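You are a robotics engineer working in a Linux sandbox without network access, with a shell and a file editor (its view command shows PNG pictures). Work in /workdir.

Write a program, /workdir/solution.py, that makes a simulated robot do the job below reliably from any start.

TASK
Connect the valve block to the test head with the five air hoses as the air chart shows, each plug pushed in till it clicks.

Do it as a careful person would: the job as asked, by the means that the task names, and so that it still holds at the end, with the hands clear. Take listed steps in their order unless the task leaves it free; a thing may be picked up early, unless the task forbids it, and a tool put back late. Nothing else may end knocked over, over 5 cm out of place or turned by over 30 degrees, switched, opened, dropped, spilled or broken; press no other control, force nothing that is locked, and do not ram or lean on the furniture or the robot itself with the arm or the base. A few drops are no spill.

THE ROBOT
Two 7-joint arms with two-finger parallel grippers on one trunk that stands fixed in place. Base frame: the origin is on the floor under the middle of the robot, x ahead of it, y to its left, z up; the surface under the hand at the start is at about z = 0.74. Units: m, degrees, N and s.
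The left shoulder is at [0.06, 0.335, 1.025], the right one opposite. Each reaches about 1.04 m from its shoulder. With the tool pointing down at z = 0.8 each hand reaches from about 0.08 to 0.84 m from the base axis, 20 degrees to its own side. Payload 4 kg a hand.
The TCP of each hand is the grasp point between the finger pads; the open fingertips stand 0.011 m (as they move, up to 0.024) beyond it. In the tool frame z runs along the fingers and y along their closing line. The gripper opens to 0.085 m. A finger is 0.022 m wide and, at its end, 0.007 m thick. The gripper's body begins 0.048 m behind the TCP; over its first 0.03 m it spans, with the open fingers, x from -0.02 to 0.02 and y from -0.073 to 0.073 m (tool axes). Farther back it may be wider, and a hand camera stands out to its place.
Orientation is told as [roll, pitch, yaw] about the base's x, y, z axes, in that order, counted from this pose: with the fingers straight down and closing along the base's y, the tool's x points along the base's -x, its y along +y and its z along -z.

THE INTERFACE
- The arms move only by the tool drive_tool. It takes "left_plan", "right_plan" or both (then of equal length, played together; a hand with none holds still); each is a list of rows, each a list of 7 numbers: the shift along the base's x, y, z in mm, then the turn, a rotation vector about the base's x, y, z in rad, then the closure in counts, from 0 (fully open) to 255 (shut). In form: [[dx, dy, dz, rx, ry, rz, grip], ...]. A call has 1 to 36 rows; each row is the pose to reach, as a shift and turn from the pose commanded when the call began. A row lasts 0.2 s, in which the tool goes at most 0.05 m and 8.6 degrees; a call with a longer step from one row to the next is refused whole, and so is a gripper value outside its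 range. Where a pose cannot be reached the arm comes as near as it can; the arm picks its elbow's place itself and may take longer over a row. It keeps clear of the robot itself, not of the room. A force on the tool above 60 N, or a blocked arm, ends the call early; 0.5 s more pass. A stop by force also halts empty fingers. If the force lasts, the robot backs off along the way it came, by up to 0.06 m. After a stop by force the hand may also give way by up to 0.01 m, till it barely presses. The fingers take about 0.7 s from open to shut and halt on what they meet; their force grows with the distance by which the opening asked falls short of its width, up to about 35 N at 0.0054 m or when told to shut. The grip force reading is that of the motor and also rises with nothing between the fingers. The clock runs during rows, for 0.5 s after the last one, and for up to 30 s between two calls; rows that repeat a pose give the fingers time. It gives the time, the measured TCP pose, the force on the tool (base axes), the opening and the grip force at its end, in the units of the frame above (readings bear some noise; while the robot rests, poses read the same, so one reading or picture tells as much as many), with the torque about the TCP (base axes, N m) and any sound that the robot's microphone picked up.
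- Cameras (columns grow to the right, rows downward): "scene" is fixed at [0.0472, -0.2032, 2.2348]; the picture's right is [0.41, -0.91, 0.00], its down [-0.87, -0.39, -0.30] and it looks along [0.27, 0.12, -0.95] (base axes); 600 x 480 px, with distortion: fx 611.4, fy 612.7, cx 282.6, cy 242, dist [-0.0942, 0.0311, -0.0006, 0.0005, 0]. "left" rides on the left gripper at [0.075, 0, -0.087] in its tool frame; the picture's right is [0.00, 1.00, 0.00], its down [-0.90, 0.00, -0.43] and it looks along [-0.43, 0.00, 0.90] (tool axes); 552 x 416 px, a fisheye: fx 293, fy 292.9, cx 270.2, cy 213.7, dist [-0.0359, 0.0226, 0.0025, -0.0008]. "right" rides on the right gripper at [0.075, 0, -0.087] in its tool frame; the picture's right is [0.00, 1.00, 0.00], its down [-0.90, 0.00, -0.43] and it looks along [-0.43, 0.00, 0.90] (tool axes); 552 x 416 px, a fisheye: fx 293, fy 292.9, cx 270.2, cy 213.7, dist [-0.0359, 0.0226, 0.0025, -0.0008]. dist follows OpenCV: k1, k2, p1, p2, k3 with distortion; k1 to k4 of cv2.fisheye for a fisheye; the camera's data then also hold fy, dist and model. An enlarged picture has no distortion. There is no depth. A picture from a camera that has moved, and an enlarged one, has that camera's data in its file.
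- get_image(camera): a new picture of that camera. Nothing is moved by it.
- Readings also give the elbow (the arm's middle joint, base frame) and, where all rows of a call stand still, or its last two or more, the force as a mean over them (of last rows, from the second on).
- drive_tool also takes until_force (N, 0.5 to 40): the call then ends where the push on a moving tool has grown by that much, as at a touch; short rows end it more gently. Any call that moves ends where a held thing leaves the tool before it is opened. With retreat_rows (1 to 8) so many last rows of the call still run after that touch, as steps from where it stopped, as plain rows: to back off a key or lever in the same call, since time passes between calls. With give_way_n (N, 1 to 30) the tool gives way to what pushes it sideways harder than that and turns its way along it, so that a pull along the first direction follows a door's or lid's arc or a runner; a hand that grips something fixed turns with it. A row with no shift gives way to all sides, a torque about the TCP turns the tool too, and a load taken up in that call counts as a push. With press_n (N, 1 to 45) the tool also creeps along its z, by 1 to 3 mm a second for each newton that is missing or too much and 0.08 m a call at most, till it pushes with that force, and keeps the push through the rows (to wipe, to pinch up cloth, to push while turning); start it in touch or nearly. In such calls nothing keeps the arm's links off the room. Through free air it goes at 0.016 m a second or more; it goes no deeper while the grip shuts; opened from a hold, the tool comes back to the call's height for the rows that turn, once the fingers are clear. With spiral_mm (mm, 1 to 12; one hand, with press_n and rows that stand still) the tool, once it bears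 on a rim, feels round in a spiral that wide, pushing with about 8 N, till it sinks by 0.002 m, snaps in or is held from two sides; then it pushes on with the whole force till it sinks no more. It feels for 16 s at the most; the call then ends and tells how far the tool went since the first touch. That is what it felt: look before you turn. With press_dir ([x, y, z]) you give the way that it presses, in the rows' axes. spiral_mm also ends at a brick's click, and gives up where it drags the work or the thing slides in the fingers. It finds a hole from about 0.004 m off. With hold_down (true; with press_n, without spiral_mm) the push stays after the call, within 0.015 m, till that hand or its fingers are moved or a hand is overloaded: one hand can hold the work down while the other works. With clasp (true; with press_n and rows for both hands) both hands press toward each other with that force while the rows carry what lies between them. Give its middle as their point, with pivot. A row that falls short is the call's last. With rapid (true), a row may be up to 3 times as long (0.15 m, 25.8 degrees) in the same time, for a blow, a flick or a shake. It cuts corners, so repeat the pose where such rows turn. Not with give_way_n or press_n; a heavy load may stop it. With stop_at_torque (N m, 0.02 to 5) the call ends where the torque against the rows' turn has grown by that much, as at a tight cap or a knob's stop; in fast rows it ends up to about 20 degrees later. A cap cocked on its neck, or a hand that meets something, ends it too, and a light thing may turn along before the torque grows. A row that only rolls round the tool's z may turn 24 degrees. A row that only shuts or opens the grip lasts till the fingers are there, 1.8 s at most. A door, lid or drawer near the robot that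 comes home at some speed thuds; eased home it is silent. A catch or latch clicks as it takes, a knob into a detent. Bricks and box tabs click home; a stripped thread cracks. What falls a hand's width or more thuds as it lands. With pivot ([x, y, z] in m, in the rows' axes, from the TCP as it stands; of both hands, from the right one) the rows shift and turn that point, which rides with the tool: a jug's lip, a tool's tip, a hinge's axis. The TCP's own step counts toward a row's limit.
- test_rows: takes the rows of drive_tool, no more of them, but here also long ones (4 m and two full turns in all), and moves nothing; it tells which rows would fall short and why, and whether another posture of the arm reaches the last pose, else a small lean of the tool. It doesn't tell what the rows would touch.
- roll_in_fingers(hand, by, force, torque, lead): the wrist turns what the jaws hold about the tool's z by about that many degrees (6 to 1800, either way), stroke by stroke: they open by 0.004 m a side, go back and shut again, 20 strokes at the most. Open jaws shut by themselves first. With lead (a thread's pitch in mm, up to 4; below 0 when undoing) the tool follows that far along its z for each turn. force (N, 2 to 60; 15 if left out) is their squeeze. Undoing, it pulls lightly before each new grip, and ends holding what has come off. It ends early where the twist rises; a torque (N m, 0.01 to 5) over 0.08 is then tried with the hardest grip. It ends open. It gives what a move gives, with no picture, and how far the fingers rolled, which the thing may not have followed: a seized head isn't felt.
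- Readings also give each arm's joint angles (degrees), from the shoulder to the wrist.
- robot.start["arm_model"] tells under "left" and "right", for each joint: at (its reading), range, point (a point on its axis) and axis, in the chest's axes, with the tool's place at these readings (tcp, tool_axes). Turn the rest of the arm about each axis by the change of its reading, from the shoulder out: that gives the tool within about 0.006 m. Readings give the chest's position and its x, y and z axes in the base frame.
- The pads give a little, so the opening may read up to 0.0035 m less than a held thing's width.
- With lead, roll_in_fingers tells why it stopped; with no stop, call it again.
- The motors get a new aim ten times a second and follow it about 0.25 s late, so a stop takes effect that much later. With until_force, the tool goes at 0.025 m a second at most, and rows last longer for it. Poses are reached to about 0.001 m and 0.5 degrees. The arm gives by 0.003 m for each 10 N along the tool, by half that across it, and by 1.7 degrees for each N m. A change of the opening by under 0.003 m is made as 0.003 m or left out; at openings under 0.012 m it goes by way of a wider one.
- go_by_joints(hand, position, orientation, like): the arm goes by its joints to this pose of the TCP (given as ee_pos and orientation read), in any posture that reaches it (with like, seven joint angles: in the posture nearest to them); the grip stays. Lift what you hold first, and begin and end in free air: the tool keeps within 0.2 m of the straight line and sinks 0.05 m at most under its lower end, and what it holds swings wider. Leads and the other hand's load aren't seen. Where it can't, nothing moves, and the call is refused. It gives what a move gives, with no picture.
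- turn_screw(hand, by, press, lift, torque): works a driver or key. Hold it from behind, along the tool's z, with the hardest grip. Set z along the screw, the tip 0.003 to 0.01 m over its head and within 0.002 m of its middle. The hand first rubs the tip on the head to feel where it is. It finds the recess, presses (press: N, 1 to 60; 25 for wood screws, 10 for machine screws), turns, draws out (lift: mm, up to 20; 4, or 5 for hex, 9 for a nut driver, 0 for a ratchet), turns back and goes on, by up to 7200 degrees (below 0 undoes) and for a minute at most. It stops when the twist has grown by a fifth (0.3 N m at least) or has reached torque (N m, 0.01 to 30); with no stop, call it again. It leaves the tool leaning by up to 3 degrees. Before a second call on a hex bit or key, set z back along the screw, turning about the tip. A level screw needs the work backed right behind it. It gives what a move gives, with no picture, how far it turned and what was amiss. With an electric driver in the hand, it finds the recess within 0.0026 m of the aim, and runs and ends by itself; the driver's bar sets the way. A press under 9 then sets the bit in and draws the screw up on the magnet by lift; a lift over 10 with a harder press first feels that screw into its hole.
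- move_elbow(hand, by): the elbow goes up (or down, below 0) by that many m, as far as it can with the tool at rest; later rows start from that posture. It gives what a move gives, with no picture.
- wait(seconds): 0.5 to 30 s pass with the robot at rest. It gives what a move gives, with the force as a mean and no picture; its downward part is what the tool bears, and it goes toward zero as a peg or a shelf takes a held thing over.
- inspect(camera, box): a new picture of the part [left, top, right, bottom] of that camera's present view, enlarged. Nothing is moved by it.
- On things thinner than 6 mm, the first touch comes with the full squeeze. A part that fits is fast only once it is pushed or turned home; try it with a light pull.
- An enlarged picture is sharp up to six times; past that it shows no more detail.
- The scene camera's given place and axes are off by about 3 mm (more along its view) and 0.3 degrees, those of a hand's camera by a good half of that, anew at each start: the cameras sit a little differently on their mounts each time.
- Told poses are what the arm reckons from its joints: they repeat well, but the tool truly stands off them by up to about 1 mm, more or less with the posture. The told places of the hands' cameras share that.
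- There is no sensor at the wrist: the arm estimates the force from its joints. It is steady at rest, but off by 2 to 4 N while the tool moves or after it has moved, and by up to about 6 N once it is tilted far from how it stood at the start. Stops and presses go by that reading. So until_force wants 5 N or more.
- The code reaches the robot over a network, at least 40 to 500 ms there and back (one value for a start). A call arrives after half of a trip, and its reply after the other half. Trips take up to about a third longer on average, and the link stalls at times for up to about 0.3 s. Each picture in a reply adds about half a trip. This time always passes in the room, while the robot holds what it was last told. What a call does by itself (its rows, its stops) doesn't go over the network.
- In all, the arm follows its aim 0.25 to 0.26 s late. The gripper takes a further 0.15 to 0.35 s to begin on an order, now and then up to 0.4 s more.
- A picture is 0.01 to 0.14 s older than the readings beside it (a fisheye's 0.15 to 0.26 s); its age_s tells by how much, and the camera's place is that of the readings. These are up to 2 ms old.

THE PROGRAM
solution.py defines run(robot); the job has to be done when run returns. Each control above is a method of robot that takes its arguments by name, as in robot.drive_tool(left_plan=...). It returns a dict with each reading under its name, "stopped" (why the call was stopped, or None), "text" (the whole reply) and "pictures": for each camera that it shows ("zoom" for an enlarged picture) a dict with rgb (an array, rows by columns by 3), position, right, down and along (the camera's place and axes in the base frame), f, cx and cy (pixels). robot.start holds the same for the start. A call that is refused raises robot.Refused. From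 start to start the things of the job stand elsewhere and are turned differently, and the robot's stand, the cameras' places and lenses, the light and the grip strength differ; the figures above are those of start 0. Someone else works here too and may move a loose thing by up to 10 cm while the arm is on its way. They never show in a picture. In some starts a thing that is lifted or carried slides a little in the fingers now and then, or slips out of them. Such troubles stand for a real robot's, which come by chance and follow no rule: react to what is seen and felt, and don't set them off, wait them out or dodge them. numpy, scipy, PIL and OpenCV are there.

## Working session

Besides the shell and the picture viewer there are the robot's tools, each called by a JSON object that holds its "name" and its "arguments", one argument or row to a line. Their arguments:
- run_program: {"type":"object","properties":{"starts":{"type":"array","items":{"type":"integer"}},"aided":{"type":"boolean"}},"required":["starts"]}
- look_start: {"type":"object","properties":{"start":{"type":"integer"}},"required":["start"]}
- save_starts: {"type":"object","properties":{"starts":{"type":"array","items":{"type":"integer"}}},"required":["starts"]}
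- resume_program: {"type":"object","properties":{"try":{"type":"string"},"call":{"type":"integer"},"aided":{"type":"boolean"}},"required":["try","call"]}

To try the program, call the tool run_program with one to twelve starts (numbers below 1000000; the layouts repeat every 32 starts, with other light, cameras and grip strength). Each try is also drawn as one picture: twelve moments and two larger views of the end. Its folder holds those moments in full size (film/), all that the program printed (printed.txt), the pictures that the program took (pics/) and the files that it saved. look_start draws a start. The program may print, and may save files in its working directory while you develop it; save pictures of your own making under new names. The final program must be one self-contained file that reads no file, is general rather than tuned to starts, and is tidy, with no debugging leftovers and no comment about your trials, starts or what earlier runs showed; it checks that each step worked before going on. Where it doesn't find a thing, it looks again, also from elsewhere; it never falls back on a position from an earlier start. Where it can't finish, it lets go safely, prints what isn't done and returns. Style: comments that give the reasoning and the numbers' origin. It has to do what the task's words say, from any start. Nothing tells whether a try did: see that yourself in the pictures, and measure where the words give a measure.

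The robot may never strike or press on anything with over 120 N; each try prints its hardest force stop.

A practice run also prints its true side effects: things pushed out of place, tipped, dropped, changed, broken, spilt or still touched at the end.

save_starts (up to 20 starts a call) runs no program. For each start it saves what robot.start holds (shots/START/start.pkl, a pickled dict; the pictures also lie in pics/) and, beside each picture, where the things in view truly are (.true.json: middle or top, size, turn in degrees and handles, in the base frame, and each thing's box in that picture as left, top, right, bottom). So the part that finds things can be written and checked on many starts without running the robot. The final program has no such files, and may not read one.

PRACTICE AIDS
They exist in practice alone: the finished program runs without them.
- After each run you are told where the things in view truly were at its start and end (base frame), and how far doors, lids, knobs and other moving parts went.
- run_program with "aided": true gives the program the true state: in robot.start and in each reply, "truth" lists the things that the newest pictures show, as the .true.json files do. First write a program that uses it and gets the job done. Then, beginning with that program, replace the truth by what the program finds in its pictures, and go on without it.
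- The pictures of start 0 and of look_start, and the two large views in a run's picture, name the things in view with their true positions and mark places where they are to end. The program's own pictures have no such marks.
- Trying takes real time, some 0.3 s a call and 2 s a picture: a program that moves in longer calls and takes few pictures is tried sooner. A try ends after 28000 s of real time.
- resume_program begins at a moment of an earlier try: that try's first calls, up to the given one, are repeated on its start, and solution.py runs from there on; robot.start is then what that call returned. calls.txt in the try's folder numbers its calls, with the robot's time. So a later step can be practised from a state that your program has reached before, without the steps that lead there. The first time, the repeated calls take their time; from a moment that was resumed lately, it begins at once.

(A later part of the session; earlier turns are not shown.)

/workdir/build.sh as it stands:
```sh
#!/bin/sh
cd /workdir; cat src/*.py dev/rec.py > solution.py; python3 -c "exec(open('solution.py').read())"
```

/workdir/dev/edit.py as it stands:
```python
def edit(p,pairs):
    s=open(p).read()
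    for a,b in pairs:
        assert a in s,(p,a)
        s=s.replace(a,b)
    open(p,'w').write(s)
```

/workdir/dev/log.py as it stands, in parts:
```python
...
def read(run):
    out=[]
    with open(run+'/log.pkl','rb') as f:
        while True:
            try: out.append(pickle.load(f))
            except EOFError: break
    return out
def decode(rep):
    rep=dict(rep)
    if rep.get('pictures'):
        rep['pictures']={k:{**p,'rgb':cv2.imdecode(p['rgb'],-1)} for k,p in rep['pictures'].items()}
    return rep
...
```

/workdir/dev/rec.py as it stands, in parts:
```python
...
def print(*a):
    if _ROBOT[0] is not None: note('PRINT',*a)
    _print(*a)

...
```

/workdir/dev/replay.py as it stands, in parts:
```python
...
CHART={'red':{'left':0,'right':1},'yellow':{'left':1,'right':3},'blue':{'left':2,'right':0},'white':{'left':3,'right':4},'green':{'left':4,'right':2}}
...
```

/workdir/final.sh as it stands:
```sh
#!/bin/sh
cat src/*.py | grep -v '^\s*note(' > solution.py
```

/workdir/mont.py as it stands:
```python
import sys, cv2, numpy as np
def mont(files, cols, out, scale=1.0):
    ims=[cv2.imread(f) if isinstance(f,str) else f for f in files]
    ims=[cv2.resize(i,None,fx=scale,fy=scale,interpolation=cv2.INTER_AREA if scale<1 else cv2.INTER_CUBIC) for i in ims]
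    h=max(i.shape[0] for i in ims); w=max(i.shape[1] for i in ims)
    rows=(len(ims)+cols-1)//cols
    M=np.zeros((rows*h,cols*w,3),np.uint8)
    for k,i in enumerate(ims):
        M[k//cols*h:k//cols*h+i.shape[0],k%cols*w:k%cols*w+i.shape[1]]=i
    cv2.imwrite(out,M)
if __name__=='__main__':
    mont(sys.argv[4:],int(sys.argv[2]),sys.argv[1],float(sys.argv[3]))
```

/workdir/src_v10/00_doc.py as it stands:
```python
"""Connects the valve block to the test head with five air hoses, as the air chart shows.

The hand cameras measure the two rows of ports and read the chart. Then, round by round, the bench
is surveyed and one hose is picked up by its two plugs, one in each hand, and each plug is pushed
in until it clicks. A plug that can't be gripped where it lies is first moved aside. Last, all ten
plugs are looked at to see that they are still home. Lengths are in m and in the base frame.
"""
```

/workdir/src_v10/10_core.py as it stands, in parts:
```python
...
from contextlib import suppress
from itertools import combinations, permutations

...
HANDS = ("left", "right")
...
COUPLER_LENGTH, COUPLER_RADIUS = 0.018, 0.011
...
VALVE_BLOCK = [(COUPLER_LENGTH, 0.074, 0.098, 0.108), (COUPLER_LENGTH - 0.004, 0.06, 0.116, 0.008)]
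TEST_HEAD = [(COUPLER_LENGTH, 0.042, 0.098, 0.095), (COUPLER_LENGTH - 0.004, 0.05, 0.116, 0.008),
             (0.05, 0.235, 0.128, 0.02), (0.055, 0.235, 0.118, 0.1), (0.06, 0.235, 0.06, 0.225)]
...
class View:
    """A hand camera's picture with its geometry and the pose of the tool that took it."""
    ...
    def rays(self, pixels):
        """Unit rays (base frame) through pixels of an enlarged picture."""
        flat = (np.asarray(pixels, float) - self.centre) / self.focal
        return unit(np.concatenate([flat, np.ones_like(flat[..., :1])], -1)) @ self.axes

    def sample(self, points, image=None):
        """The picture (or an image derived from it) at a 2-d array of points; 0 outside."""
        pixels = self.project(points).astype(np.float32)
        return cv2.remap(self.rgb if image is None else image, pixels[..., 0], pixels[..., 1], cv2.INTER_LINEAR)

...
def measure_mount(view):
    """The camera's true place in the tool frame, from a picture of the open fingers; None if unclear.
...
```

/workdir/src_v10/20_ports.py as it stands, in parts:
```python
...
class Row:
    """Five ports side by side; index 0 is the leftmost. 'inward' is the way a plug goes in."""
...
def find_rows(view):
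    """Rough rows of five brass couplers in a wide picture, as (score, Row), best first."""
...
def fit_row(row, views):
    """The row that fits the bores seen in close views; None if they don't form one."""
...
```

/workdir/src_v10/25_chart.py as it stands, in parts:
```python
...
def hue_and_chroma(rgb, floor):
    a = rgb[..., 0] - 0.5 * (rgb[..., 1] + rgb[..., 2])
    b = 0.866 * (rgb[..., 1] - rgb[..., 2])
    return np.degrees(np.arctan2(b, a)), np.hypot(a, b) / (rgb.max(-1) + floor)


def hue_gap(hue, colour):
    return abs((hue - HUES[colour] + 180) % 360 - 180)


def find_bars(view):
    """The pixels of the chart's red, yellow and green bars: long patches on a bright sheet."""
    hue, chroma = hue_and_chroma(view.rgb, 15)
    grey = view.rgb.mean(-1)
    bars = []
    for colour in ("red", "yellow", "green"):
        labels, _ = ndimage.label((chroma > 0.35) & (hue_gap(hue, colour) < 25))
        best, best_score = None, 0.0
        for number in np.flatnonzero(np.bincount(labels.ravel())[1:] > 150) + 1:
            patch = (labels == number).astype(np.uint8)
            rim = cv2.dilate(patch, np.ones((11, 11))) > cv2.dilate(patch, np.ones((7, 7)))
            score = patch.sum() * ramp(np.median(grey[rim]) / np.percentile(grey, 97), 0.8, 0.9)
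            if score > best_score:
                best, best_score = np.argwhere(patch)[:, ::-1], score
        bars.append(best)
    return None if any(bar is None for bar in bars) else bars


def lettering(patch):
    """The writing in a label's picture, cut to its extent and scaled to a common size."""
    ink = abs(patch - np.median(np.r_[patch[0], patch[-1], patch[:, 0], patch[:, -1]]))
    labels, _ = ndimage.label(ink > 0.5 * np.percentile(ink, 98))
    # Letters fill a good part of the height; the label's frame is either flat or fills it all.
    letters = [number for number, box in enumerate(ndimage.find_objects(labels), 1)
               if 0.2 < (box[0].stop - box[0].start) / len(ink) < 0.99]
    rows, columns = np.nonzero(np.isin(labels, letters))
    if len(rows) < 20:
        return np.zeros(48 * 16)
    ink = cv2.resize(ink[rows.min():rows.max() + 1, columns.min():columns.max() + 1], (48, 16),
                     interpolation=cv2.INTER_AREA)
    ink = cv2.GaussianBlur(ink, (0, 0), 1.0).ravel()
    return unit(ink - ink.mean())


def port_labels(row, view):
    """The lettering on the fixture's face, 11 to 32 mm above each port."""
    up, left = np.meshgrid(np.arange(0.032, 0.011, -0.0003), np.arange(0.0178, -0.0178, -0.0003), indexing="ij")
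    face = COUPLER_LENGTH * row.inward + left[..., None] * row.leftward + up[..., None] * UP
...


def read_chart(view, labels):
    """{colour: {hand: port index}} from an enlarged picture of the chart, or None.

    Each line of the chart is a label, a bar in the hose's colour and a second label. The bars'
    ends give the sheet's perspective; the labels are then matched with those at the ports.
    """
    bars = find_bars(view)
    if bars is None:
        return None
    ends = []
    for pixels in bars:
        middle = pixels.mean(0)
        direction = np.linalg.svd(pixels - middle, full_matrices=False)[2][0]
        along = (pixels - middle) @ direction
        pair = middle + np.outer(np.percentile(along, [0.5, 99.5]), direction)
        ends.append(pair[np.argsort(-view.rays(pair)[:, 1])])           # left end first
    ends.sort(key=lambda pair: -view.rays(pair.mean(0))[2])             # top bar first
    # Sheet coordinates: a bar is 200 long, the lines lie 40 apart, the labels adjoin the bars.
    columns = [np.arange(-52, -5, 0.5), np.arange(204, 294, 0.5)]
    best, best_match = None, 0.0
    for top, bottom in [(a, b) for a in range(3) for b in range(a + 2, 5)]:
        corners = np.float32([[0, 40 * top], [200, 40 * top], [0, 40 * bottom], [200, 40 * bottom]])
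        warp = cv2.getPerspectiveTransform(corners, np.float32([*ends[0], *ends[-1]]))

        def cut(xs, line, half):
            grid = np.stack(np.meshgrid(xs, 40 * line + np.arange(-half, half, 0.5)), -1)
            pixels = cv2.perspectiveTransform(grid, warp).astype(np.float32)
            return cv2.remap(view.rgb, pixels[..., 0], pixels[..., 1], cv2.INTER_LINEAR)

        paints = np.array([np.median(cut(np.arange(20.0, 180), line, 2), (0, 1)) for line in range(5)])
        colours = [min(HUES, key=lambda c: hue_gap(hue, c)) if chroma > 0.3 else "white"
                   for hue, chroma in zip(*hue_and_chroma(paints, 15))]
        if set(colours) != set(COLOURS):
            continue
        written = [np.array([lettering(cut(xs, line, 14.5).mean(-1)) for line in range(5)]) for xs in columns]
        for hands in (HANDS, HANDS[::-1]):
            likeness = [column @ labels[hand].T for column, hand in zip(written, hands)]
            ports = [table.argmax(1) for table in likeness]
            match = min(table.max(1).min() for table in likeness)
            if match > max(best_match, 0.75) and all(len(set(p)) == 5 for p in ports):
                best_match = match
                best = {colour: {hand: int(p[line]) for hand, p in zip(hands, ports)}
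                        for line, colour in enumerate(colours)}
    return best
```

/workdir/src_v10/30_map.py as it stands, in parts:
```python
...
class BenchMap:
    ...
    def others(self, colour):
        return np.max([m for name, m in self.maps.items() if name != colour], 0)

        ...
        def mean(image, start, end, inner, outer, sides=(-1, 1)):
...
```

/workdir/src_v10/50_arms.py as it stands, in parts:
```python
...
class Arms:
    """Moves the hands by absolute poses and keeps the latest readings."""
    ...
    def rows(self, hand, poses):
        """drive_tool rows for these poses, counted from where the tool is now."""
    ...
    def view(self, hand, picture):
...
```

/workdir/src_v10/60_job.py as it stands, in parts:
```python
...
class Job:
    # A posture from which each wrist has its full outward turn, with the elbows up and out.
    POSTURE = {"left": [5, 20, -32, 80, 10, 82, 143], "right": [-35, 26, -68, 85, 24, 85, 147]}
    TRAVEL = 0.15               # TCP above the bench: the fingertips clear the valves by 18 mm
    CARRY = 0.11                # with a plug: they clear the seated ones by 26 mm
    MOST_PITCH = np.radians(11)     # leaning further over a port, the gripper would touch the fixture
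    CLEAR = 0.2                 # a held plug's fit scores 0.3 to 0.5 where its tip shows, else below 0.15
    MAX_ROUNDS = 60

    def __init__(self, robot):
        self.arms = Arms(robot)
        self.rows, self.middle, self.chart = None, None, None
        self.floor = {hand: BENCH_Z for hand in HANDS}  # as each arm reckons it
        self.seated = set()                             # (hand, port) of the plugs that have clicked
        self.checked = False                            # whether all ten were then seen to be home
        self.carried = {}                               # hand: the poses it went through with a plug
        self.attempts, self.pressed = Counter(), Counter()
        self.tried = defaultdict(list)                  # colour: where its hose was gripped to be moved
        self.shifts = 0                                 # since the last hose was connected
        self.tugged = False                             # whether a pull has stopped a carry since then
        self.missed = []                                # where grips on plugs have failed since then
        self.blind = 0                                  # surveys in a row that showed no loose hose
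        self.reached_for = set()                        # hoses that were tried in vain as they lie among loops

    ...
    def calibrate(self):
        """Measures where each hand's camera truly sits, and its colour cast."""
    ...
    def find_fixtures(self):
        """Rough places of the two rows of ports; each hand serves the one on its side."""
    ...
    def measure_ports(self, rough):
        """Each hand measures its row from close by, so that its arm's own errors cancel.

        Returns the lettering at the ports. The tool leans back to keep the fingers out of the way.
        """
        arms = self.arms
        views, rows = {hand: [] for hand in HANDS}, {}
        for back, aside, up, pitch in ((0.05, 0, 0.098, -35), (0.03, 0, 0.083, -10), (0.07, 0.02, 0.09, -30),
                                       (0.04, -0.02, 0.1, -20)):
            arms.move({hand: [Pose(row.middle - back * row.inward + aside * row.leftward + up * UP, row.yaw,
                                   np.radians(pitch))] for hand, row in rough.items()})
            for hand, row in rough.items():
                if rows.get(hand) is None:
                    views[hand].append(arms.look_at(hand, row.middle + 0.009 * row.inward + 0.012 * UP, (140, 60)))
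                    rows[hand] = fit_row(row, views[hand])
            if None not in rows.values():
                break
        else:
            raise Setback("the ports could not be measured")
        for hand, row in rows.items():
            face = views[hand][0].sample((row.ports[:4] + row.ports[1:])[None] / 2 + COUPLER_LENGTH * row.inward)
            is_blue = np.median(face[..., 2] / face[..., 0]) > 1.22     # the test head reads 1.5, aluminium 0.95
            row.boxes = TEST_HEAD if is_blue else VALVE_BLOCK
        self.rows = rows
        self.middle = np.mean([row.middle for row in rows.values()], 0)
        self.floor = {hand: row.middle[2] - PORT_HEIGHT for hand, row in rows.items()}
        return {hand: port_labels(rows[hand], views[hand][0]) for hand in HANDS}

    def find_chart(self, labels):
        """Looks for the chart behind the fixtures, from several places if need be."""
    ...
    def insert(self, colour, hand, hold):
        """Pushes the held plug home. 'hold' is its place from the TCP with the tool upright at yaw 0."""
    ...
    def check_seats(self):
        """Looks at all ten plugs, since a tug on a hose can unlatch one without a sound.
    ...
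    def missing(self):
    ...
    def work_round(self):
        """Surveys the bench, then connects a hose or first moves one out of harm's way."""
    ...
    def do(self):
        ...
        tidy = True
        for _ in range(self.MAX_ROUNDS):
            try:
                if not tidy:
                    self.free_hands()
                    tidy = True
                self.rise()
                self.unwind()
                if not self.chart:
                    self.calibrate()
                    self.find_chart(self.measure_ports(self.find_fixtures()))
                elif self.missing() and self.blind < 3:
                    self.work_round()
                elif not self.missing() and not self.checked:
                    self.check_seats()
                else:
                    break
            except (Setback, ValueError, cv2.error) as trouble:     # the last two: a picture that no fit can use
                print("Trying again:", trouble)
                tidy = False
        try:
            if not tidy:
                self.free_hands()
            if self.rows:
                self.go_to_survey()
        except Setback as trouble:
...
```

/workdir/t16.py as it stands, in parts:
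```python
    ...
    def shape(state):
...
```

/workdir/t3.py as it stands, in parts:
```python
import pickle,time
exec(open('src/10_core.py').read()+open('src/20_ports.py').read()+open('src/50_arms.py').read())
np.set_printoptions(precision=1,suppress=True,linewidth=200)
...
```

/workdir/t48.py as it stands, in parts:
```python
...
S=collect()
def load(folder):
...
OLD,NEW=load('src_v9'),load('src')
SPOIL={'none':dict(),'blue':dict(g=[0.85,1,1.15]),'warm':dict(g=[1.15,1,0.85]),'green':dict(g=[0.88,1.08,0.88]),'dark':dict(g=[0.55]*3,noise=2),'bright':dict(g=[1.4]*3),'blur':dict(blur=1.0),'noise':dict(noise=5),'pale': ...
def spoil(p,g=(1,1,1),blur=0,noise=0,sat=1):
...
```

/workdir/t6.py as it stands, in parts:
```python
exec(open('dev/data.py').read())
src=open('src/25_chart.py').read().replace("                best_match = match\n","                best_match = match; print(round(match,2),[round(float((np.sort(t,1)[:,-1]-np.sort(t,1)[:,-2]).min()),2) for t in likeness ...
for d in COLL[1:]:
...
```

```bash
cd /workdir && cat dev/setups.py; cat t45.py; cat > e1.py <<'E'
import sys; sys.path.insert(0,'dev')
from edit import edit
edit('src/00_doc.py',[])
edit('src/10_core.py',[("from itertools import combinations, permutations","from itertools import combinations, permutations, product")])
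old=open('src/25_chart.py').read()
a=old.index('def find_bars(view):'); b=old.index('def lettering(patch):')
new='''Bar = namedtuple("Bar", "score ends")


def find_bars(view):
    """The ends (pixels) of the chart's red, yellow and green bars, or None.

    They are three stripes of like length side by side. Hoses may lie like that too, so of all such
    threes it is the one on the brightest ground.
    """
    hue, chroma = hue_and_chroma(view.rgb, 15)
    grey = view.rgb.mean(-1)

    def stripes(colour):
        labels, _ = ndimage.label((chroma > 0.35) & (hue_gap(hue, colour) < 25))
        sizes = np.bincount(labels.ravel())[1:]
        for number in [k + 1 for k in np.argsort(-sizes)[:6] if sizes[k] > 150]:
            patch = (labels == number).astype(np.uint8)
            rim = cv2.dilate(patch, np.ones((11, 11))) > cv2.dilate(patch, np.ones((7, 7)))
            pixels = np.argwhere(patch)[:, ::-1]
            middle = pixels.mean(0)
            direction = np.linalg.svd(pixels - middle, full_matrices=False)[2][0]
            ends = middle + np.outer(np.percentile((pixels - middle) @ direction, [0.5, 99.5]), direction)
            yield Bar(len(pixels) * np.median(grey[rim]) ** 4, ends[np.argsort(-view.rays(ends)[:, 1])])

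    def side_by_side(a, b):
        # Of five lines, each a fifth of a bar's length below the last, seen at a slant.
        spans = [bar.ends[1] - bar.ends[0] for bar in (a, b)]
        length = np.linalg.norm(spans, axis=1).max()
        return (np.linalg.norm(spans[0] - spans[1]) < 0.45 * length
                and np.linalg.norm(a.ends - b.ends, axis=1).max() < 1.5 * length)

    threes = [bars for bars in product(*map(stripes, ("red", "yellow", "green")))
              if all(side_by_side(*pair) for pair in combinations(bars, 2))]
    best = max(threes, key=lambda bars: np.prod([bar.score for bar in bars]), default=None)
    return best and [bar.ends for bar in best]


'''
open('src/25_chart.py','w').write(old[:a]+new+old[b:])
E
echo
```

```text
"""Cache of the setup stage's pictures of each recorded start."""
import sys; sys.path.insert(0,'/workdir/dev')
from replay import *
import re
def collect():
    out=pickle.load(open('dev/setups.pkl','rb')) if os.path.exists('dev/setups.pkl') else {}
    for d in sorted(glob.glob('runs/*/log.pkl'),reverse=True):
        n=int(re.search(r'start(\d+)',d).group(1))
        if n in out or int(d[5:8])<14: continue
        L=[]
        with open(d,'rb') as f:
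            try:
                for _ in range(30): L.append(pickle.load(f))
            except EOFError: pass
        if L[0][2].get('time',1)>0 or len(L)<20: continue
        out[n]=(d[:-8],L)
    pickle.dump(out,open('dev/setups.pkl','wb')); return out
import sys; sys.path.insert(0,'dev')
from replay import *
import re
def stats(pic):
    rgb=np.asarray(pic['rgb'],np.float32); reg=rgb[60:200,150:400]
    t=np.median(reg,(0,1)); g=reg.mean(-1)
    noise=np.median(abs(g-cv2.blur(g,(3,3))))
    G=rgb.mean(-1); e1=np.percentile(np.hypot(*np.gradient(cv2.GaussianBlur(G,(0,0),0.5))),99.5); e2=np.percentile(np.hypot(*np.gradient(cv2.GaussianBlur(G,(0,0),2))),99.5)
    return [t.mean(),t[0]/t[1],t[2]/t[1],noise,e1/e2]
out=pickle.load(open('dev/cams.pkl','rb')) if os.path.exists('dev/cams.pkl') else {}
for d in sorted(glob.glob('runs/*/log.pkl')):
    n=int(re.search(r'start(\d+)',d).group(1))
    if (n,'left') in out: continue
    with open(d,'rb') as f: l=pickle.load(f)
    try: s=decode(l[2])
    except Exception: continue
    if s.get('time',1)>0 or 'left' not in s['pictures']: continue
    for h in HANDS: out[n,h]=stats(s['pictures'][h])+[1]
for d in glob.glob('shots/*/start.pkl'):
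    n=int(d.split('/')[1])
    if (n,'left') in out: continue
    s=pickle.load(open(d,'rb'))
    for h in HANDS: out[n,h]=stats(s['pictures'][h])+[0]
pickle.dump(out,open('dev/cams.pkl','wb'))
K=list(out); A=np.array([out[k] for k in K]); print(len(K),A[:,5].sum())
A=np.column_stack([A[:,:5],A[:,2]/A[:,1],A[:,1]*A[:,2],A[:,3]/A[:,0]*100,A[:,5]])
for j,name in enumerate('bright r/g b/g noise sharp b/r rb/gg relnoise'.split()):
    o=np.argsort(A[:,j]); f=lambda i:'%d%s%s %.2f'%(K[i][0],K[i][1][0],'' if A[i,-1] else '*',A[i,j])
    print(name,np.percentile(A[:,j],[5,50,95]),'low',', '.join(map(f,o[:5])),'| high',', '.join(map(f,o[::-1][:5])))
```

```bash
cd /workdir && cat >> e1.py <<'E'
edit('src/25_chart.py',[('''    bars = find_bars(view)
    if bars is None:
        return None
    ends = []
    for pixels in bars:
        middle = pixels.mean(0)
        direction = np.linalg.svd(pixels - middle, full_matrices=False)[2][0]
        along = (pixels - middle) @ direction
        pair = middle + np.outer(np.percentile(along, [0.5, 99.5]), direction)
        ends.append(pair[np.argsort(-view.rays(pair)[:, 1])])           # left end first
''','''    ends = find_bars(view)
    if ends is None:
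        return None
'''),('"""The ends (pixels) of the chart\'s red, yellow and green bars, or None.','"""The ends (pixels, left one first) of the chart\'s red, yellow and green bars, or None.')])
edit('src/60_job.py',[('''        for hand, row in rows.items():
            face = views[hand][0].sample((row.ports[:4] + row.ports[1:])[None] / 2 + COUPLER_LENGTH * row.inward)
            is_blue = np.median(face[..., 2] / face[..., 0]) > 1.22     # the test head reads 1.5, aluminium 0.95
            row.boxes = TEST_HEAD if is_blue else VALVE_BLOCK
''','''        # Between its ports the test head is blue and the valve block bare aluminium.
        faces = {hand: views[hand][0].sample((row.ports[:4] + row.ports[1:])[None] / 2 + COUPLER_LENGTH * row.inward)
                 for hand, row in rows.items()}
        bluer = max(HANDS, key=lambda hand: np.median(faces[hand][..., 2] / (faces[hand][..., 0] + 1)))
        for hand, row in rows.items():
            row.boxes = TEST_HEAD if hand == bluer else VALVE_BLOCK
''')])
E
python3 e1.py && sed -i 's/OLD,NEW=load(.src_v9.)/OLD,NEW=load("src_v10")/' t48.py && sed -i "s/g=\[1.4\]\*3),/g=[1.4]*3),'vbright':dict(g=[1.8]*3),/" t48.py && time python3 t48.py 1 none
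```

```text
none old fails {34: 'row left', 160: 'row right', 348: 'row right'} nomount 1 rough min 0.32 blue [array([0.9 , 0.95, 0.99]), array([1.46, 1.51, 1.61])]
none new fails {34: 'row left', 160: 'row right', 348: 'row right'} nomount 1 rough min 0.32 blue [array([0.9 , 0.95, 0.99]), array([1.46, 1.51, 1.61])]
diff mm mean [0. 0. 0. 0.] std [0. 0. 0. 0.] max [0. 0. 0. 0.]
numpy/_core/fromnumeric.py:86: RuntimeWarning: overflow encountered in reduce
  return ufunc.reduce(obj, axis, dtype, out, **passkwargs)

real	4m1.170s
user	3m59.150s
sys	0m1.735s
```

```bash
cd /workdir && python3 - <<'E'
import sys; sys.path.insert(0,'dev')
from edit import edit
edit('src/25_chart.py',[("yield Bar(len(pixels) * np.median(grey[rim]) ** 4, ends[np.argsort(-view.rays(ends)[:, 1])])","score = np.log(len(pixels)) + 4 * np.log1p(np.median(grey[rim]))\n            yield Bar(score, ends[np.argsort(-view.rays(ends)[:, 1])])"),
("key=lambda bars: np.prod([bar.score for bar in bars])","key=lambda bars: sum(bar.score for bar in bars)")])
E
cat > t52.py <<'E'
# chart reading alone with spoiled pictures
import sys,types; sys.path.insert(0,'dev')
from setups import *
import t48
from t48 import OLD,NEW,S
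def spoil(p,g=(1,1,1),blur=0,noise=0,sat=1,grad=0):
    q=t48.spoil(p,g,blur,noise,sat)
    if grad:
        h=q['rgb'].shape[0]; q['rgb']=np.clip(q['rgb']*(1+grad*np.linspace(-1,1,h))[:,None,None],0,255).astype(np.uint8)
    return q
def prep(M,L):
    st=decode(L[0][2]); R=types.SimpleNamespace(start=st); A=M.Arms(R)
    for h in HANDS:
        t=np.median(st['pictures'][h]['rgb'][60:200,150:400],(0,1)); A.balance[h]=t/t.mean()
        m=M.measure_mount(A.view(h,st['pictures'][h]))
        if m is not None: A.mount[h]=m
    raw=[(n,kw,list(decode(r)['pictures'].values())[0]) for n,kw,r,_ in L[1:] if n in('inspect','get_image')]
    pics=[(n,kw,A.view(kw['camera'],p)) for n,kw,p in raw]
    k=next(i for i,p in enumerate(pics) if p[0]=='inspect')
    found=[f for p in pics[k-2:k] for f in M.find_rows(p[2]) if f[0]>0.15]
    rows=[r for _,r in sorted(found,key=lambda f:-f[0])]; others=[r for r in rows if abs(r.middle[1]-rows[0].middle[1])>0.18]
    rough=dict(zip(HANDS,sorted([rows[0],others[0]],key=lambda r:-r.middle[1]))); rr={}; first={}
    for h in HANDS:
        I=[i for i,(n,kw,v) in enumerate(pics) if n=='inspect' and kw['camera']==h and kw['box'][2]-kw['box'][0]==280][:4]
        row=M.fit_row(rough[h],[pics[i][2] for i in I[:2]]) or M.fit_row(rough[h],[pics[i][2] for i in I])
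        if row is None: return None
        rr[h]=(row.middle,row.yaw); first[h]=raw[I[0]][2]
    j=[i for i,p in enumerate(pics) if p[0]=='inspect' and p[1]['box'][2]-p[1]['box'][0]!=280 and i>0 and pics[i-1][0]=='get_image']
    if not j: return None
    return dict(cam={h:(A.offset[h],A.mount[h],A.balance[h]) for h in HANDS},rows=rr,first=first,hand=raw[j[0]][1]['camera'],wide=raw[j[0]-1][2],zoom=raw[j[0]][2])
C=pickle.load(open('dev/charts.pkl','rb')) if os.path.exists('dev/charts.pkl') else {}
for n in S:
    if n not in C: C[n]=prep(NEW,S[n][1])
pickle.dump(C,open('dev/charts.pkl','wb'))
SP=dict(t48.SPOIL,grad=dict(grad=0.5),grad2=dict(grad=-0.5))
if __name__=='__main__':
  for name in sys.argv[1:]:
    bad={}
    for n,c in C.items():
        if c is None: continue
        V=lambda h,p:NEW.View(spoil(p,**SP[name]),*c['cam'][h][:2],c['cam'][h][2]*np.array(SP[name].get('g',1))/np.mean(SP[name].get('g',1)))
        labels={h:NEW.port_labels(NEW.Row(*c['rows'][h]),V(h,c['first'][h])) for h in HANDS}
        ref=OLD.find_bars(OLD.View(c['wide'],*c['cam'][c['hand']])); b=NEW.find_bars(V(c['hand'],c['wide']))
        if b is None: bad[n]='bars'; continue
        if ref is not None and max(np.linalg.norm(x.mean(0)-y.mean(0)) for x,y in zip(ref,b))>8: bad[n]='other bars'; continue
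        r=NEW.read_chart(V(c['hand'],c['zoom']),labels)
        if r!=CHART: bad[n]='none' if r is None else 'WRONG'
    print(name,len(C),bad,flush=True)
E
time python3 t52.py none grad dark vbright
```

```text
none 117 {}
grad 117 {307: 'none'}
dark 117 {}
vbright 117 {239: 'bars', 237: 'none', 234: 'other bars', 230: 'none', 253: 'bars', 177: 'none', 171: 'none', 145: 'bars', 134: 'bars', 133: 'none', 132: 'bars', 130: 'bars', 128: 'bars', 139: 'bars', 111: 'bars', 110: 'bars', 106: 'bars', 98: 'other bars', 103: 'bars', 83: 'none', 80: 'other bars', 50: 'other bars', 48: 'none', 47: 'none', 46: 'none', 39: 'bars', 38: 'bars', 16: 'bars', 12: 'bars', 14: 'bars', 3: 'none', 251: 'bars', 250: 'bars', 249: 'bars', 375: 'bars', 374: 'bars', 351: 'bars', 348: 'none', 307: 'bars'}
real	3m0.631s
user	2m58.604s
sys	0m2.253s
```

```bash
cd /workdir && ./build.sh && (python3 t52.py bright blur noise pale blue warm grad2 > t52.out 2>&1 &) ; echo
```

```text
(no output)
```

{"name": "run_program", "arguments": {
  "starts": [433],
  "aided": true
}}

```text
start 433: the program ran to its end; ended at 496 s after 211 calls; force stops 0; side effects: none; picture: runs/063_start433/film.png
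truly, at the start (base frame, m): blue air hose middle [0.417, -0.196, 0.749]; blue hose plug middle [0.627, -0.033, 0.748], turned 110.0 degrees; blue hose plug middle [0.342, -0.445, 0.748], turned 8.0 degrees; red air hose middle [0.269, -0.041, 0.744]; red hose plug middle [0.29, 0.243, 0.748], turned 175.0 degrees; red hose plug middle [0.254, -0.326, 0.748], turned -4.0 degrees; green air hose middle [0.33, 0.033, 0.744]; green hose plug middle [0.315, 0.318, 0.748], turned -178.0 degrees; green hose plug middle [0.364, -0.249, 0.748], turned 12.0 degrees; yellow air hose middle [0.418, 0.037, 0.744]; yellow hose plug middle [0.367, 0.317, 0.748], turned -170.0 degrees; yellow hose plug middle [0.468, -0.244, 0.748], turned 10.0 degrees; white air hose middle [0.483, -0.103, 0.744]; white hose plug middle [0.471, 0.182, 0.748], turned -178.0 degrees; white hose plug middle [0.495, -0.388, 0.748], turned 2.0 degrees; air chart middle [0.764, 0.323, 0.873], turned -103.0 degrees
truly, at the end (base frame, m): blue air hose middle [0.384, -0.044, 0.766]; blue hose plug middle [0.52, 0.08, 0.792], turned 90.0 degrees; blue hose plug middle [0.52, -0.108, 0.792], turned 90.0 degrees; red air hose middle [0.388, 0.005, 0.771]; red hose plug middle [0.52, 0.152, 0.792], turned 90.0 degrees; red hose plug middle [0.52, -0.144, 0.792], turned 90.0 degrees; green air hose middle [0.378, -0.088, 0.768]; green hose plug middle [0.52, 0.008, 0.792], turned 90.0 degrees; green hose plug middle [0.52, -0.18, 0.792], turned 90.0 degrees; yellow air hose middle [0.397, -0.051, 0.765]; yellow hose plug middle [0.52, 0.116, 0.792], turned 90.0 degrees; yellow hose plug middle [0.52, -0.216, 0.792], turned 90.0 degrees; white air hose middle [0.393, -0.09, 0.765]; white hose plug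 middle [0.52, 0.044, 0.792], turned 90.0 degrees; white hose plug middle [0.52, -0.252, 0.792], turned 90.0 degrees
All five hoses are connected as the chart shows.
cpu 43.5
```

{"name": "save_starts", "arguments": {
  "starts": [433,500,501,502,503,504,505,506,507,508,509,510,511,512,513,514,515,516,517,518]
}}

```text
shots/433: start.pkl, pics/000_scene.true.json, pics/000_right.true.json, pics/000_left.true.json
shots/500: start.pkl, pics/000_scene.true.json, pics/000_right.true.json, pics/000_left.true.json
shots/501: start.pkl, pics/000_scene.true.json, pics/000_right.true.json, pics/000_left.true.json
shots/502: start.pkl, pics/000_scene.true.json, pics/000_right.true.json, pics/000_left.true.json
shots/503: start.pkl, pics/000_scene.true.json, pics/000_right.true.json, pics/000_left.true.json
shots/504: start.pkl, pics/000_scene.true.json, pics/000_right.true.json, pics/000_left.true.json
shots/505: start.pkl, pics/000_scene.true.json, pics/000_right.true.json, pics/000_left.true.json
shots/506: start.pkl, pics/000_scene.true.json, pics/000_right.true.json, pics/000_left.true.json
shots/507: start.pkl, pics/000_scene.true.json, pics/000_right.true.json, pics/000_left.true.json
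shots/508: start.pkl, pics/000_scene.true.json, pics/000_right.true.json, pics/000_left.true.json
shots/509: start.pkl, pics/000_scene.true.json, pics/000_right.true.json, pics/000_left.true.json
shots/510: start.pkl, pics/000_scene.true.json, pics/000_right.true.json, pics/000_left.true.json
shots/511: start.pkl, pics/000_scene.true.json, pics/000_right.true.json, pics/000_left.true.json
shots/512: start.pkl, pics/000_scene.true.json, pics/000_right.true.json, pics/000_left.true.json
shots/513: start.pkl, pics/000_scene.true.json, pics/000_right.true.json, pics/000_left.true.json
shots/514: start.pkl, pics/000_scene.true.json, pics/000_right.true.json, pics/000_left.true.json
shots/515: start.pkl, pics/000_scene.true.json, pics/000_right.true.json, pics/000_left.true.json
shots/516: start.pkl, pics/000_scene.true.json, pics/000_right.true.json, pics/000_left.true.json
shots/517: start.pkl, pics/000_scene.true.json, pics/000_right.true.json, pics/000_left.true.json
shots/518: start.pkl, pics/000_scene.true.json, pics/000_right.true.json, pics/000_left.true.json
```

```bash
cd /workdir && cat t52.out; ls shots/433 shots/433/*; ls shots | wc -l
```

```text
bright 117 {111: 'none', 375: 'bars', 374: 'other bars', 307: 'bars'}
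blur 117 {133: 'none', 111: 'none', 15: 'none', 5: 'none'}
noise 117 {}
pale 117 {239: 'none', 133: 'none', 111: 'none', 79: 'none', 47: 'none', 15: 'none', 14: 'other bars', 5: 'other bars', 374: 'other bars', 307: 'none'}
blue 117 {}
warm 117 {}
grad2 117 {348: 'none'}
shots/433/start.pkl

shots/433:
pics
start.pkl

shots/433/pics:
000_left.json
000_left.png
000_left.true.json
000_right.json
000_right.png
000_right.true.json
000_scene.json
000_scene.png
000_scene.true.json
140
```

```bash
cd /workdir && cat > t53.py <<'E'
import sys; sys.path.insert(0,'dev')
from t52 import *
src=''.join(open(f).read() for f in sorted(glob.glob('src/*.py'))).replace("if match > max(best_match, 0.75) and","LOG.append((match,min((np.sort(t,1)[:,-1]-np.sort(t,1)[:,-2]).min() for t in likeness),[t.max(1).round(2) for t in likeness],top,bottom))\n            if match > max(best_match, 0.75) and")
m={'note':lambda *a,**k:None,'LOG':[]}; exec(src,m); M=types.SimpleNamespace(**m)
out=[]
for n,c in C.items():
    if c is None: continue
    V=lambda h,p:M.View(p,*c['cam'][h])
    labels={h:M.port_labels(M.Row(*c['rows'][h]),V(h,c['first'][h])) for h in HANDS}
    M.LOG.clear(); r=M.read_chart(V(c['hand'],c['zoom']),labels)
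    L=sorted(M.LOG,key=lambda l:-l[0]); out.append((L[0][0],L[0][1],L[1][0] if len(L)>1 else 0,n,L[0][2]))
out.sort(key=lambda o:o[0])
for o in out[:8]: print(o)
A=np.array([o[:3] for o in out]); print(np.percentile(A,[0,5,50,95,100],axis=0))
ims=[]
for n in (111,133,307,374):
    c=C[n]; ims.append(np.vstack([cv2.resize(c['wide']['rgb'],(440,330)),cv2.resize(c['zoom']['rgb'],(440,330)),cv2.resize(c['first']['left']['rgb'],(440,190)),cv2.resize(c['first']['right']['rgb'],(440,190))]))
cv2.imwrite('view/charts.png',np.hstack(ims)[...,::-1])
E
python3 t53.py
```

```text
(np.float32(0.7536205), np.float32(0.37391174), np.float32(-0.08317351), 348, [array([0.99, 0.99, 0.99, 0.99, 0.98], dtype=float32), array([0.99, 0.99, 0.99, 0.99, 0.75], dtype=float32)])
(np.float32(0.8112297), np.float32(0.38612324), np.float32(0.004648179), 307, [array([0.98, 0.97, 0.98, 0.98, 0.95], dtype=float32), array([0.81, 0.87, 0.91, 0.91, 0.85], dtype=float32)])
(np.float32(0.82226443), np.float32(0.36138767), np.float32(-0.13135283), 5, [array([0.97, 0.96, 0.94, 0.93, 0.95], dtype=float32), array([0.82, 0.94, 0.94, 0.93, 0.92], dtype=float32)])
(np.float32(0.8292678), np.float32(0.3948624), np.float32(-0.08643357), 111, [array([0.95, 0.97, 0.98, 0.96, 0.98], dtype=float32), array([0.83, 0.96, 0.97, 0.95, 0.92], dtype=float32)])
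(np.float32(0.9079468), np.float32(0.37972528), np.float32(-0.09874429), 239, [array([0.95, 0.98, 0.97, 0.98, 0.97], dtype=float32), array([0.91, 0.94, 0.97, 0.93, 0.93], dtype=float32)])
(np.float32(0.9116843), np.float32(0.3748852), np.float32(-0.060705826), 375, [array([0.99, 0.97, 0.98, 0.99, 0.99], dtype=float32), array([0.91, 0.93, 0.93, 0.95, 0.95], dtype=float32)])
(np.float32(0.91594446), np.float32(0.39102113), np.float32(-0.08400662), 107, [array([0.99, 0.97, 0.99, 0.99, 0.99], dtype=float32), array([0.92, 0.96, 0.98, 0.93, 0.95], dtype=float32)])
(np.float32(0.9186256), np.float32(0.3673584), np.float32(-0.08988718), 83, [array([0.99, 0.99, 0.99, 0.98, 0.99], dtype=float32), array([0.92, 0.96, 0.98, 0.96, 0.95], dtype=float32)])
[[ 0.754  0.323 -0.131]
 [ 0.915  0.342 -0.099]
 [ 0.969  0.362 -0.057]
 [ 0.984  0.388 -0.028]
 [ 0.987  0.396  0.005]]
```

View /workdir/view/charts.png

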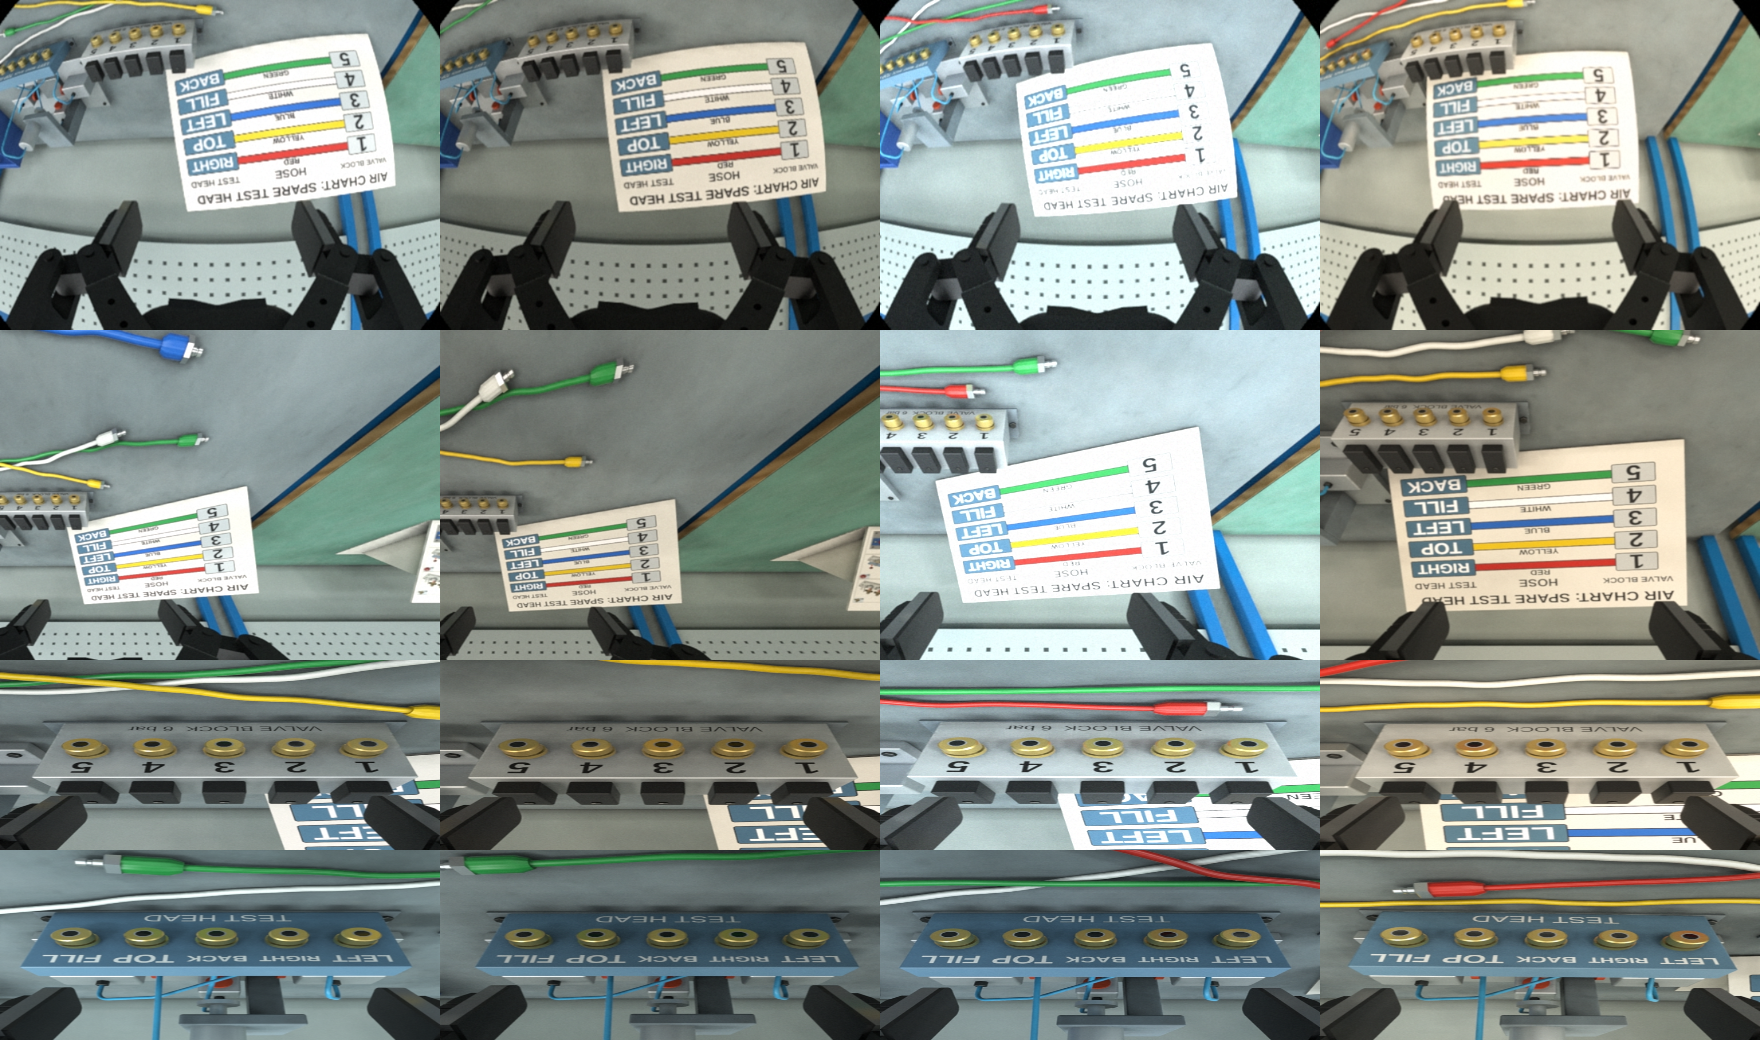

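```bash
cd /workdir && python3 - <<'E'
import sys; sys.path.insert(0,'dev')
from edit import edit
edit('src/25_chart.py',[
("(chroma > 0.35) & (hue_gap","(chroma > INKED) & (hue_gap"),
("if chroma > 0.3 else","if chroma > INKED else"),
('Bar = namedtuple("Bar", "score ends")','Bar = namedtuple("Bar", "score ends")\nINKED = 0.27                                    # chroma: coloured bars have 0.4 or more, the sheet under 0.15'),
("    best, best_match = None, 0.0\n","    best, best_match = None, 0.72                                       # like letterings score 0.9, others 0.65 at most\n"),
("""            ports = [table.argmax(1) for table in likeness]
            match = min(table.max(1).min() for table in likeness)
            if match > max(best_match, 0.75) and all(len(set(p)) == 5 for p in ports):
""","""            ports = [optimize.linear_sum_assignment(table, maximize=True)[1] for table in likeness]
            # Each port is named once, so four sure labels settle the fifth.
            match = min(np.sort(table[np.arange(5), p])[1] for table, p in zip(likeness, ports))
            if match > best_match:
""")])
edit('src/60_job.py',[
("        self.blind = 0                                  # surveys in a row that showed no loose hose\n",
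 "        self.blind = 0                                  # rounds in a row that didn't find what they looked for\n"),
("""                if not self.chart:
                    self.calibrate()
                    self.find_chart(self.measure_ports(self.find_fixtures()))
                elif self.missing() and self.blind < 3:
                    self.work_round()
                elif not self.missing() and not self.checked:
                    self.check_seats()
                else:
                    break
""","""                if self.checked or self.blind == self.MAX_BLIND:
                    break
                if not self.chart:
                    self.blind += 1
                    self.calibrate()
                    self.find_chart(self.measure_ports(self.find_fixtures()))
                    self.blind = 0
                elif self.missing():
                    self.work_round()
                else:
                    self.check_seats()
"""),
("    MAX_ROUNDS = 60\n","    MAX_ROUNDS, MAX_BLIND = 60, 6\n")])
E
grep -n MAX_ROUNDS dev/rec.py
cat > t53.py <<'E'
import sys; sys.path.insert(0,'dev')
from t52 import *
src=''.join(open(f).read() for f in sorted(glob.glob('src/*.py'))).replace("            if match > best_match:","            LOG.append((match,max(np.sort(t,1)[:,-2].max() for t in likeness),np.sort(hue_and_chroma(paints,15)[1])[:2]))\n            if match > best_match:")
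m={'note':lambda *a,**k:None,'LOG':[]}; exec(src,m); M=types.SimpleNamespace(**m)
out=[]
for n,c in C.items():
    if c is None: continue
    V=lambda h,p:M.View(p,*c['cam'][h])
    labels={h:M.port_labels(M.Row(*c['rows'][h]),V(h,c['first'][h])) for h in HANDS}
    M.LOG.clear(); r=M.read_chart(V(c['hand'],c['zoom']),labels); assert r==CHART
    L=sorted(M.LOG,key=lambda l:-l[0]); out.append((L[0][0],L[0][1],L[1][0],*L[0][2]))
print(len(out),np.percentile(np.array(out),[0,5,50,95,100],axis=0))
E
python3 t53.py; (python3 t52.py none bright blur pale > t52.out 2>&1 &); python3 t52.py grad grad2 dark blue; cat t52.out
```

```text
34:Job.MAX_ROUNDS=40
115 [[ 0.848  0.567 -0.117  0.021  0.466]
 [ 0.938  0.602 -0.093  0.043  0.48 ]
 [ 0.979  0.623 -0.057  0.072  0.493]
 [ 0.988  0.644 -0.026  0.126  0.498]
 [ 0.99   0.654  0.016  0.17   0.504]]
grad 118 {}
grad2 118 {}
dark 118 {}
blue 118 {}
none 118 {}
bright 118 {}
blur 118 {111: 'none', 5: 'none'}
pale 118 {}
```

```bash
cd /workdir && sed -i 's/# chroma: coloured bars have 0.4 or more, the sheet under 0.15/# chroma: coloured bars have over 0.45, the sheet up to 0.17/; s/    best, best_match = None, 0.72  .*/    best, best_match = None, 0.72               # like letterings score over 0.85, others up to 0.65/' src/25_chart.py && awk 'length>120' src/2*.py; python3 mont.py view/lights.png 5 0.55 $(for n in 433 500 501 502 503 504 505 506 507 508 509 510 511 512 513 514 515 516 517 518; do echo shots/$n/pics/000_scene.png; done)
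```

```text
(no output)
```

View /workdir/view/lights.png

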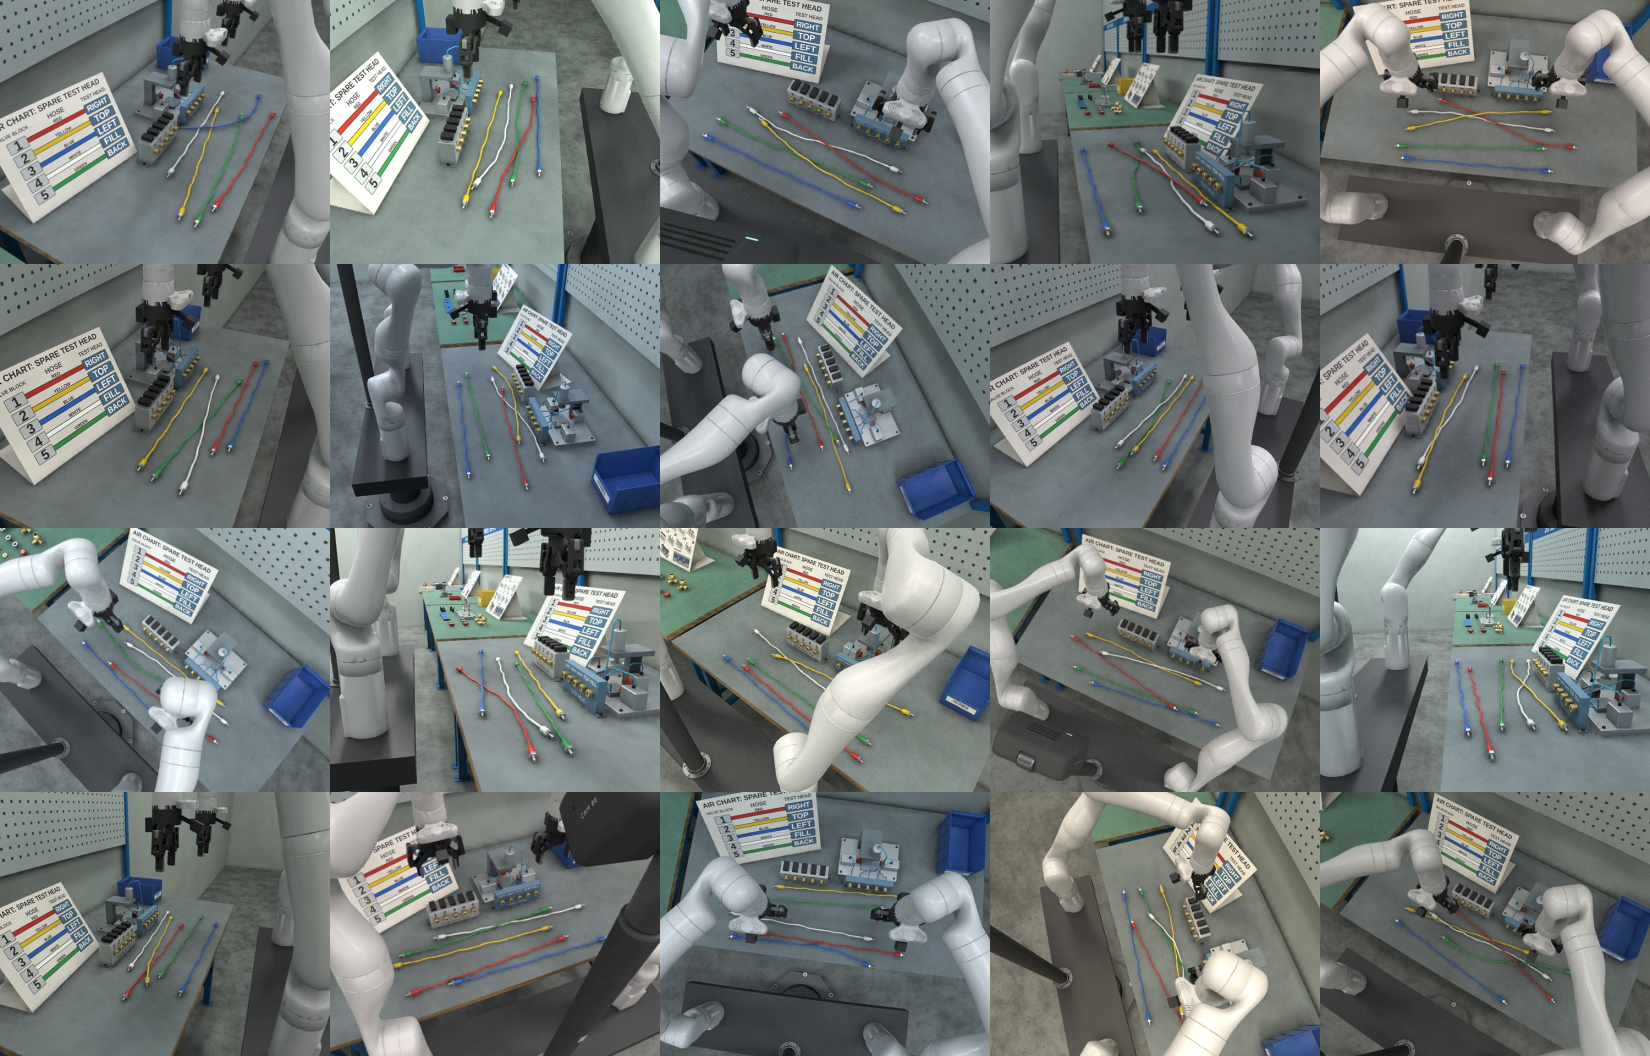

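```bash
cd /workdir && P=runs/063_start433/pics; L=$(ls $P/*_left.png | head -9); R=$(ls $P/*_right.png | head -3); python3 mont.py view/e433b.png 4 0.75 $L $R; echo $L $R
```

```text
runs/063_start433/pics/000_left.png runs/063_start433/pics/002_left.png runs/063_start433/pics/015_left.png runs/063_start433/pics/019_left.png runs/063_start433/pics/023_left.png runs/063_start433/pics/027_left.png runs/063_start433/pics/045_left.png runs/063_start433/pics/049_left.png runs/063_start433/pics/053_left.png runs/063_start433/pics/000_right.png runs/063_start433/pics/003_right.png runs/063_start433/pics/020_right.png
```

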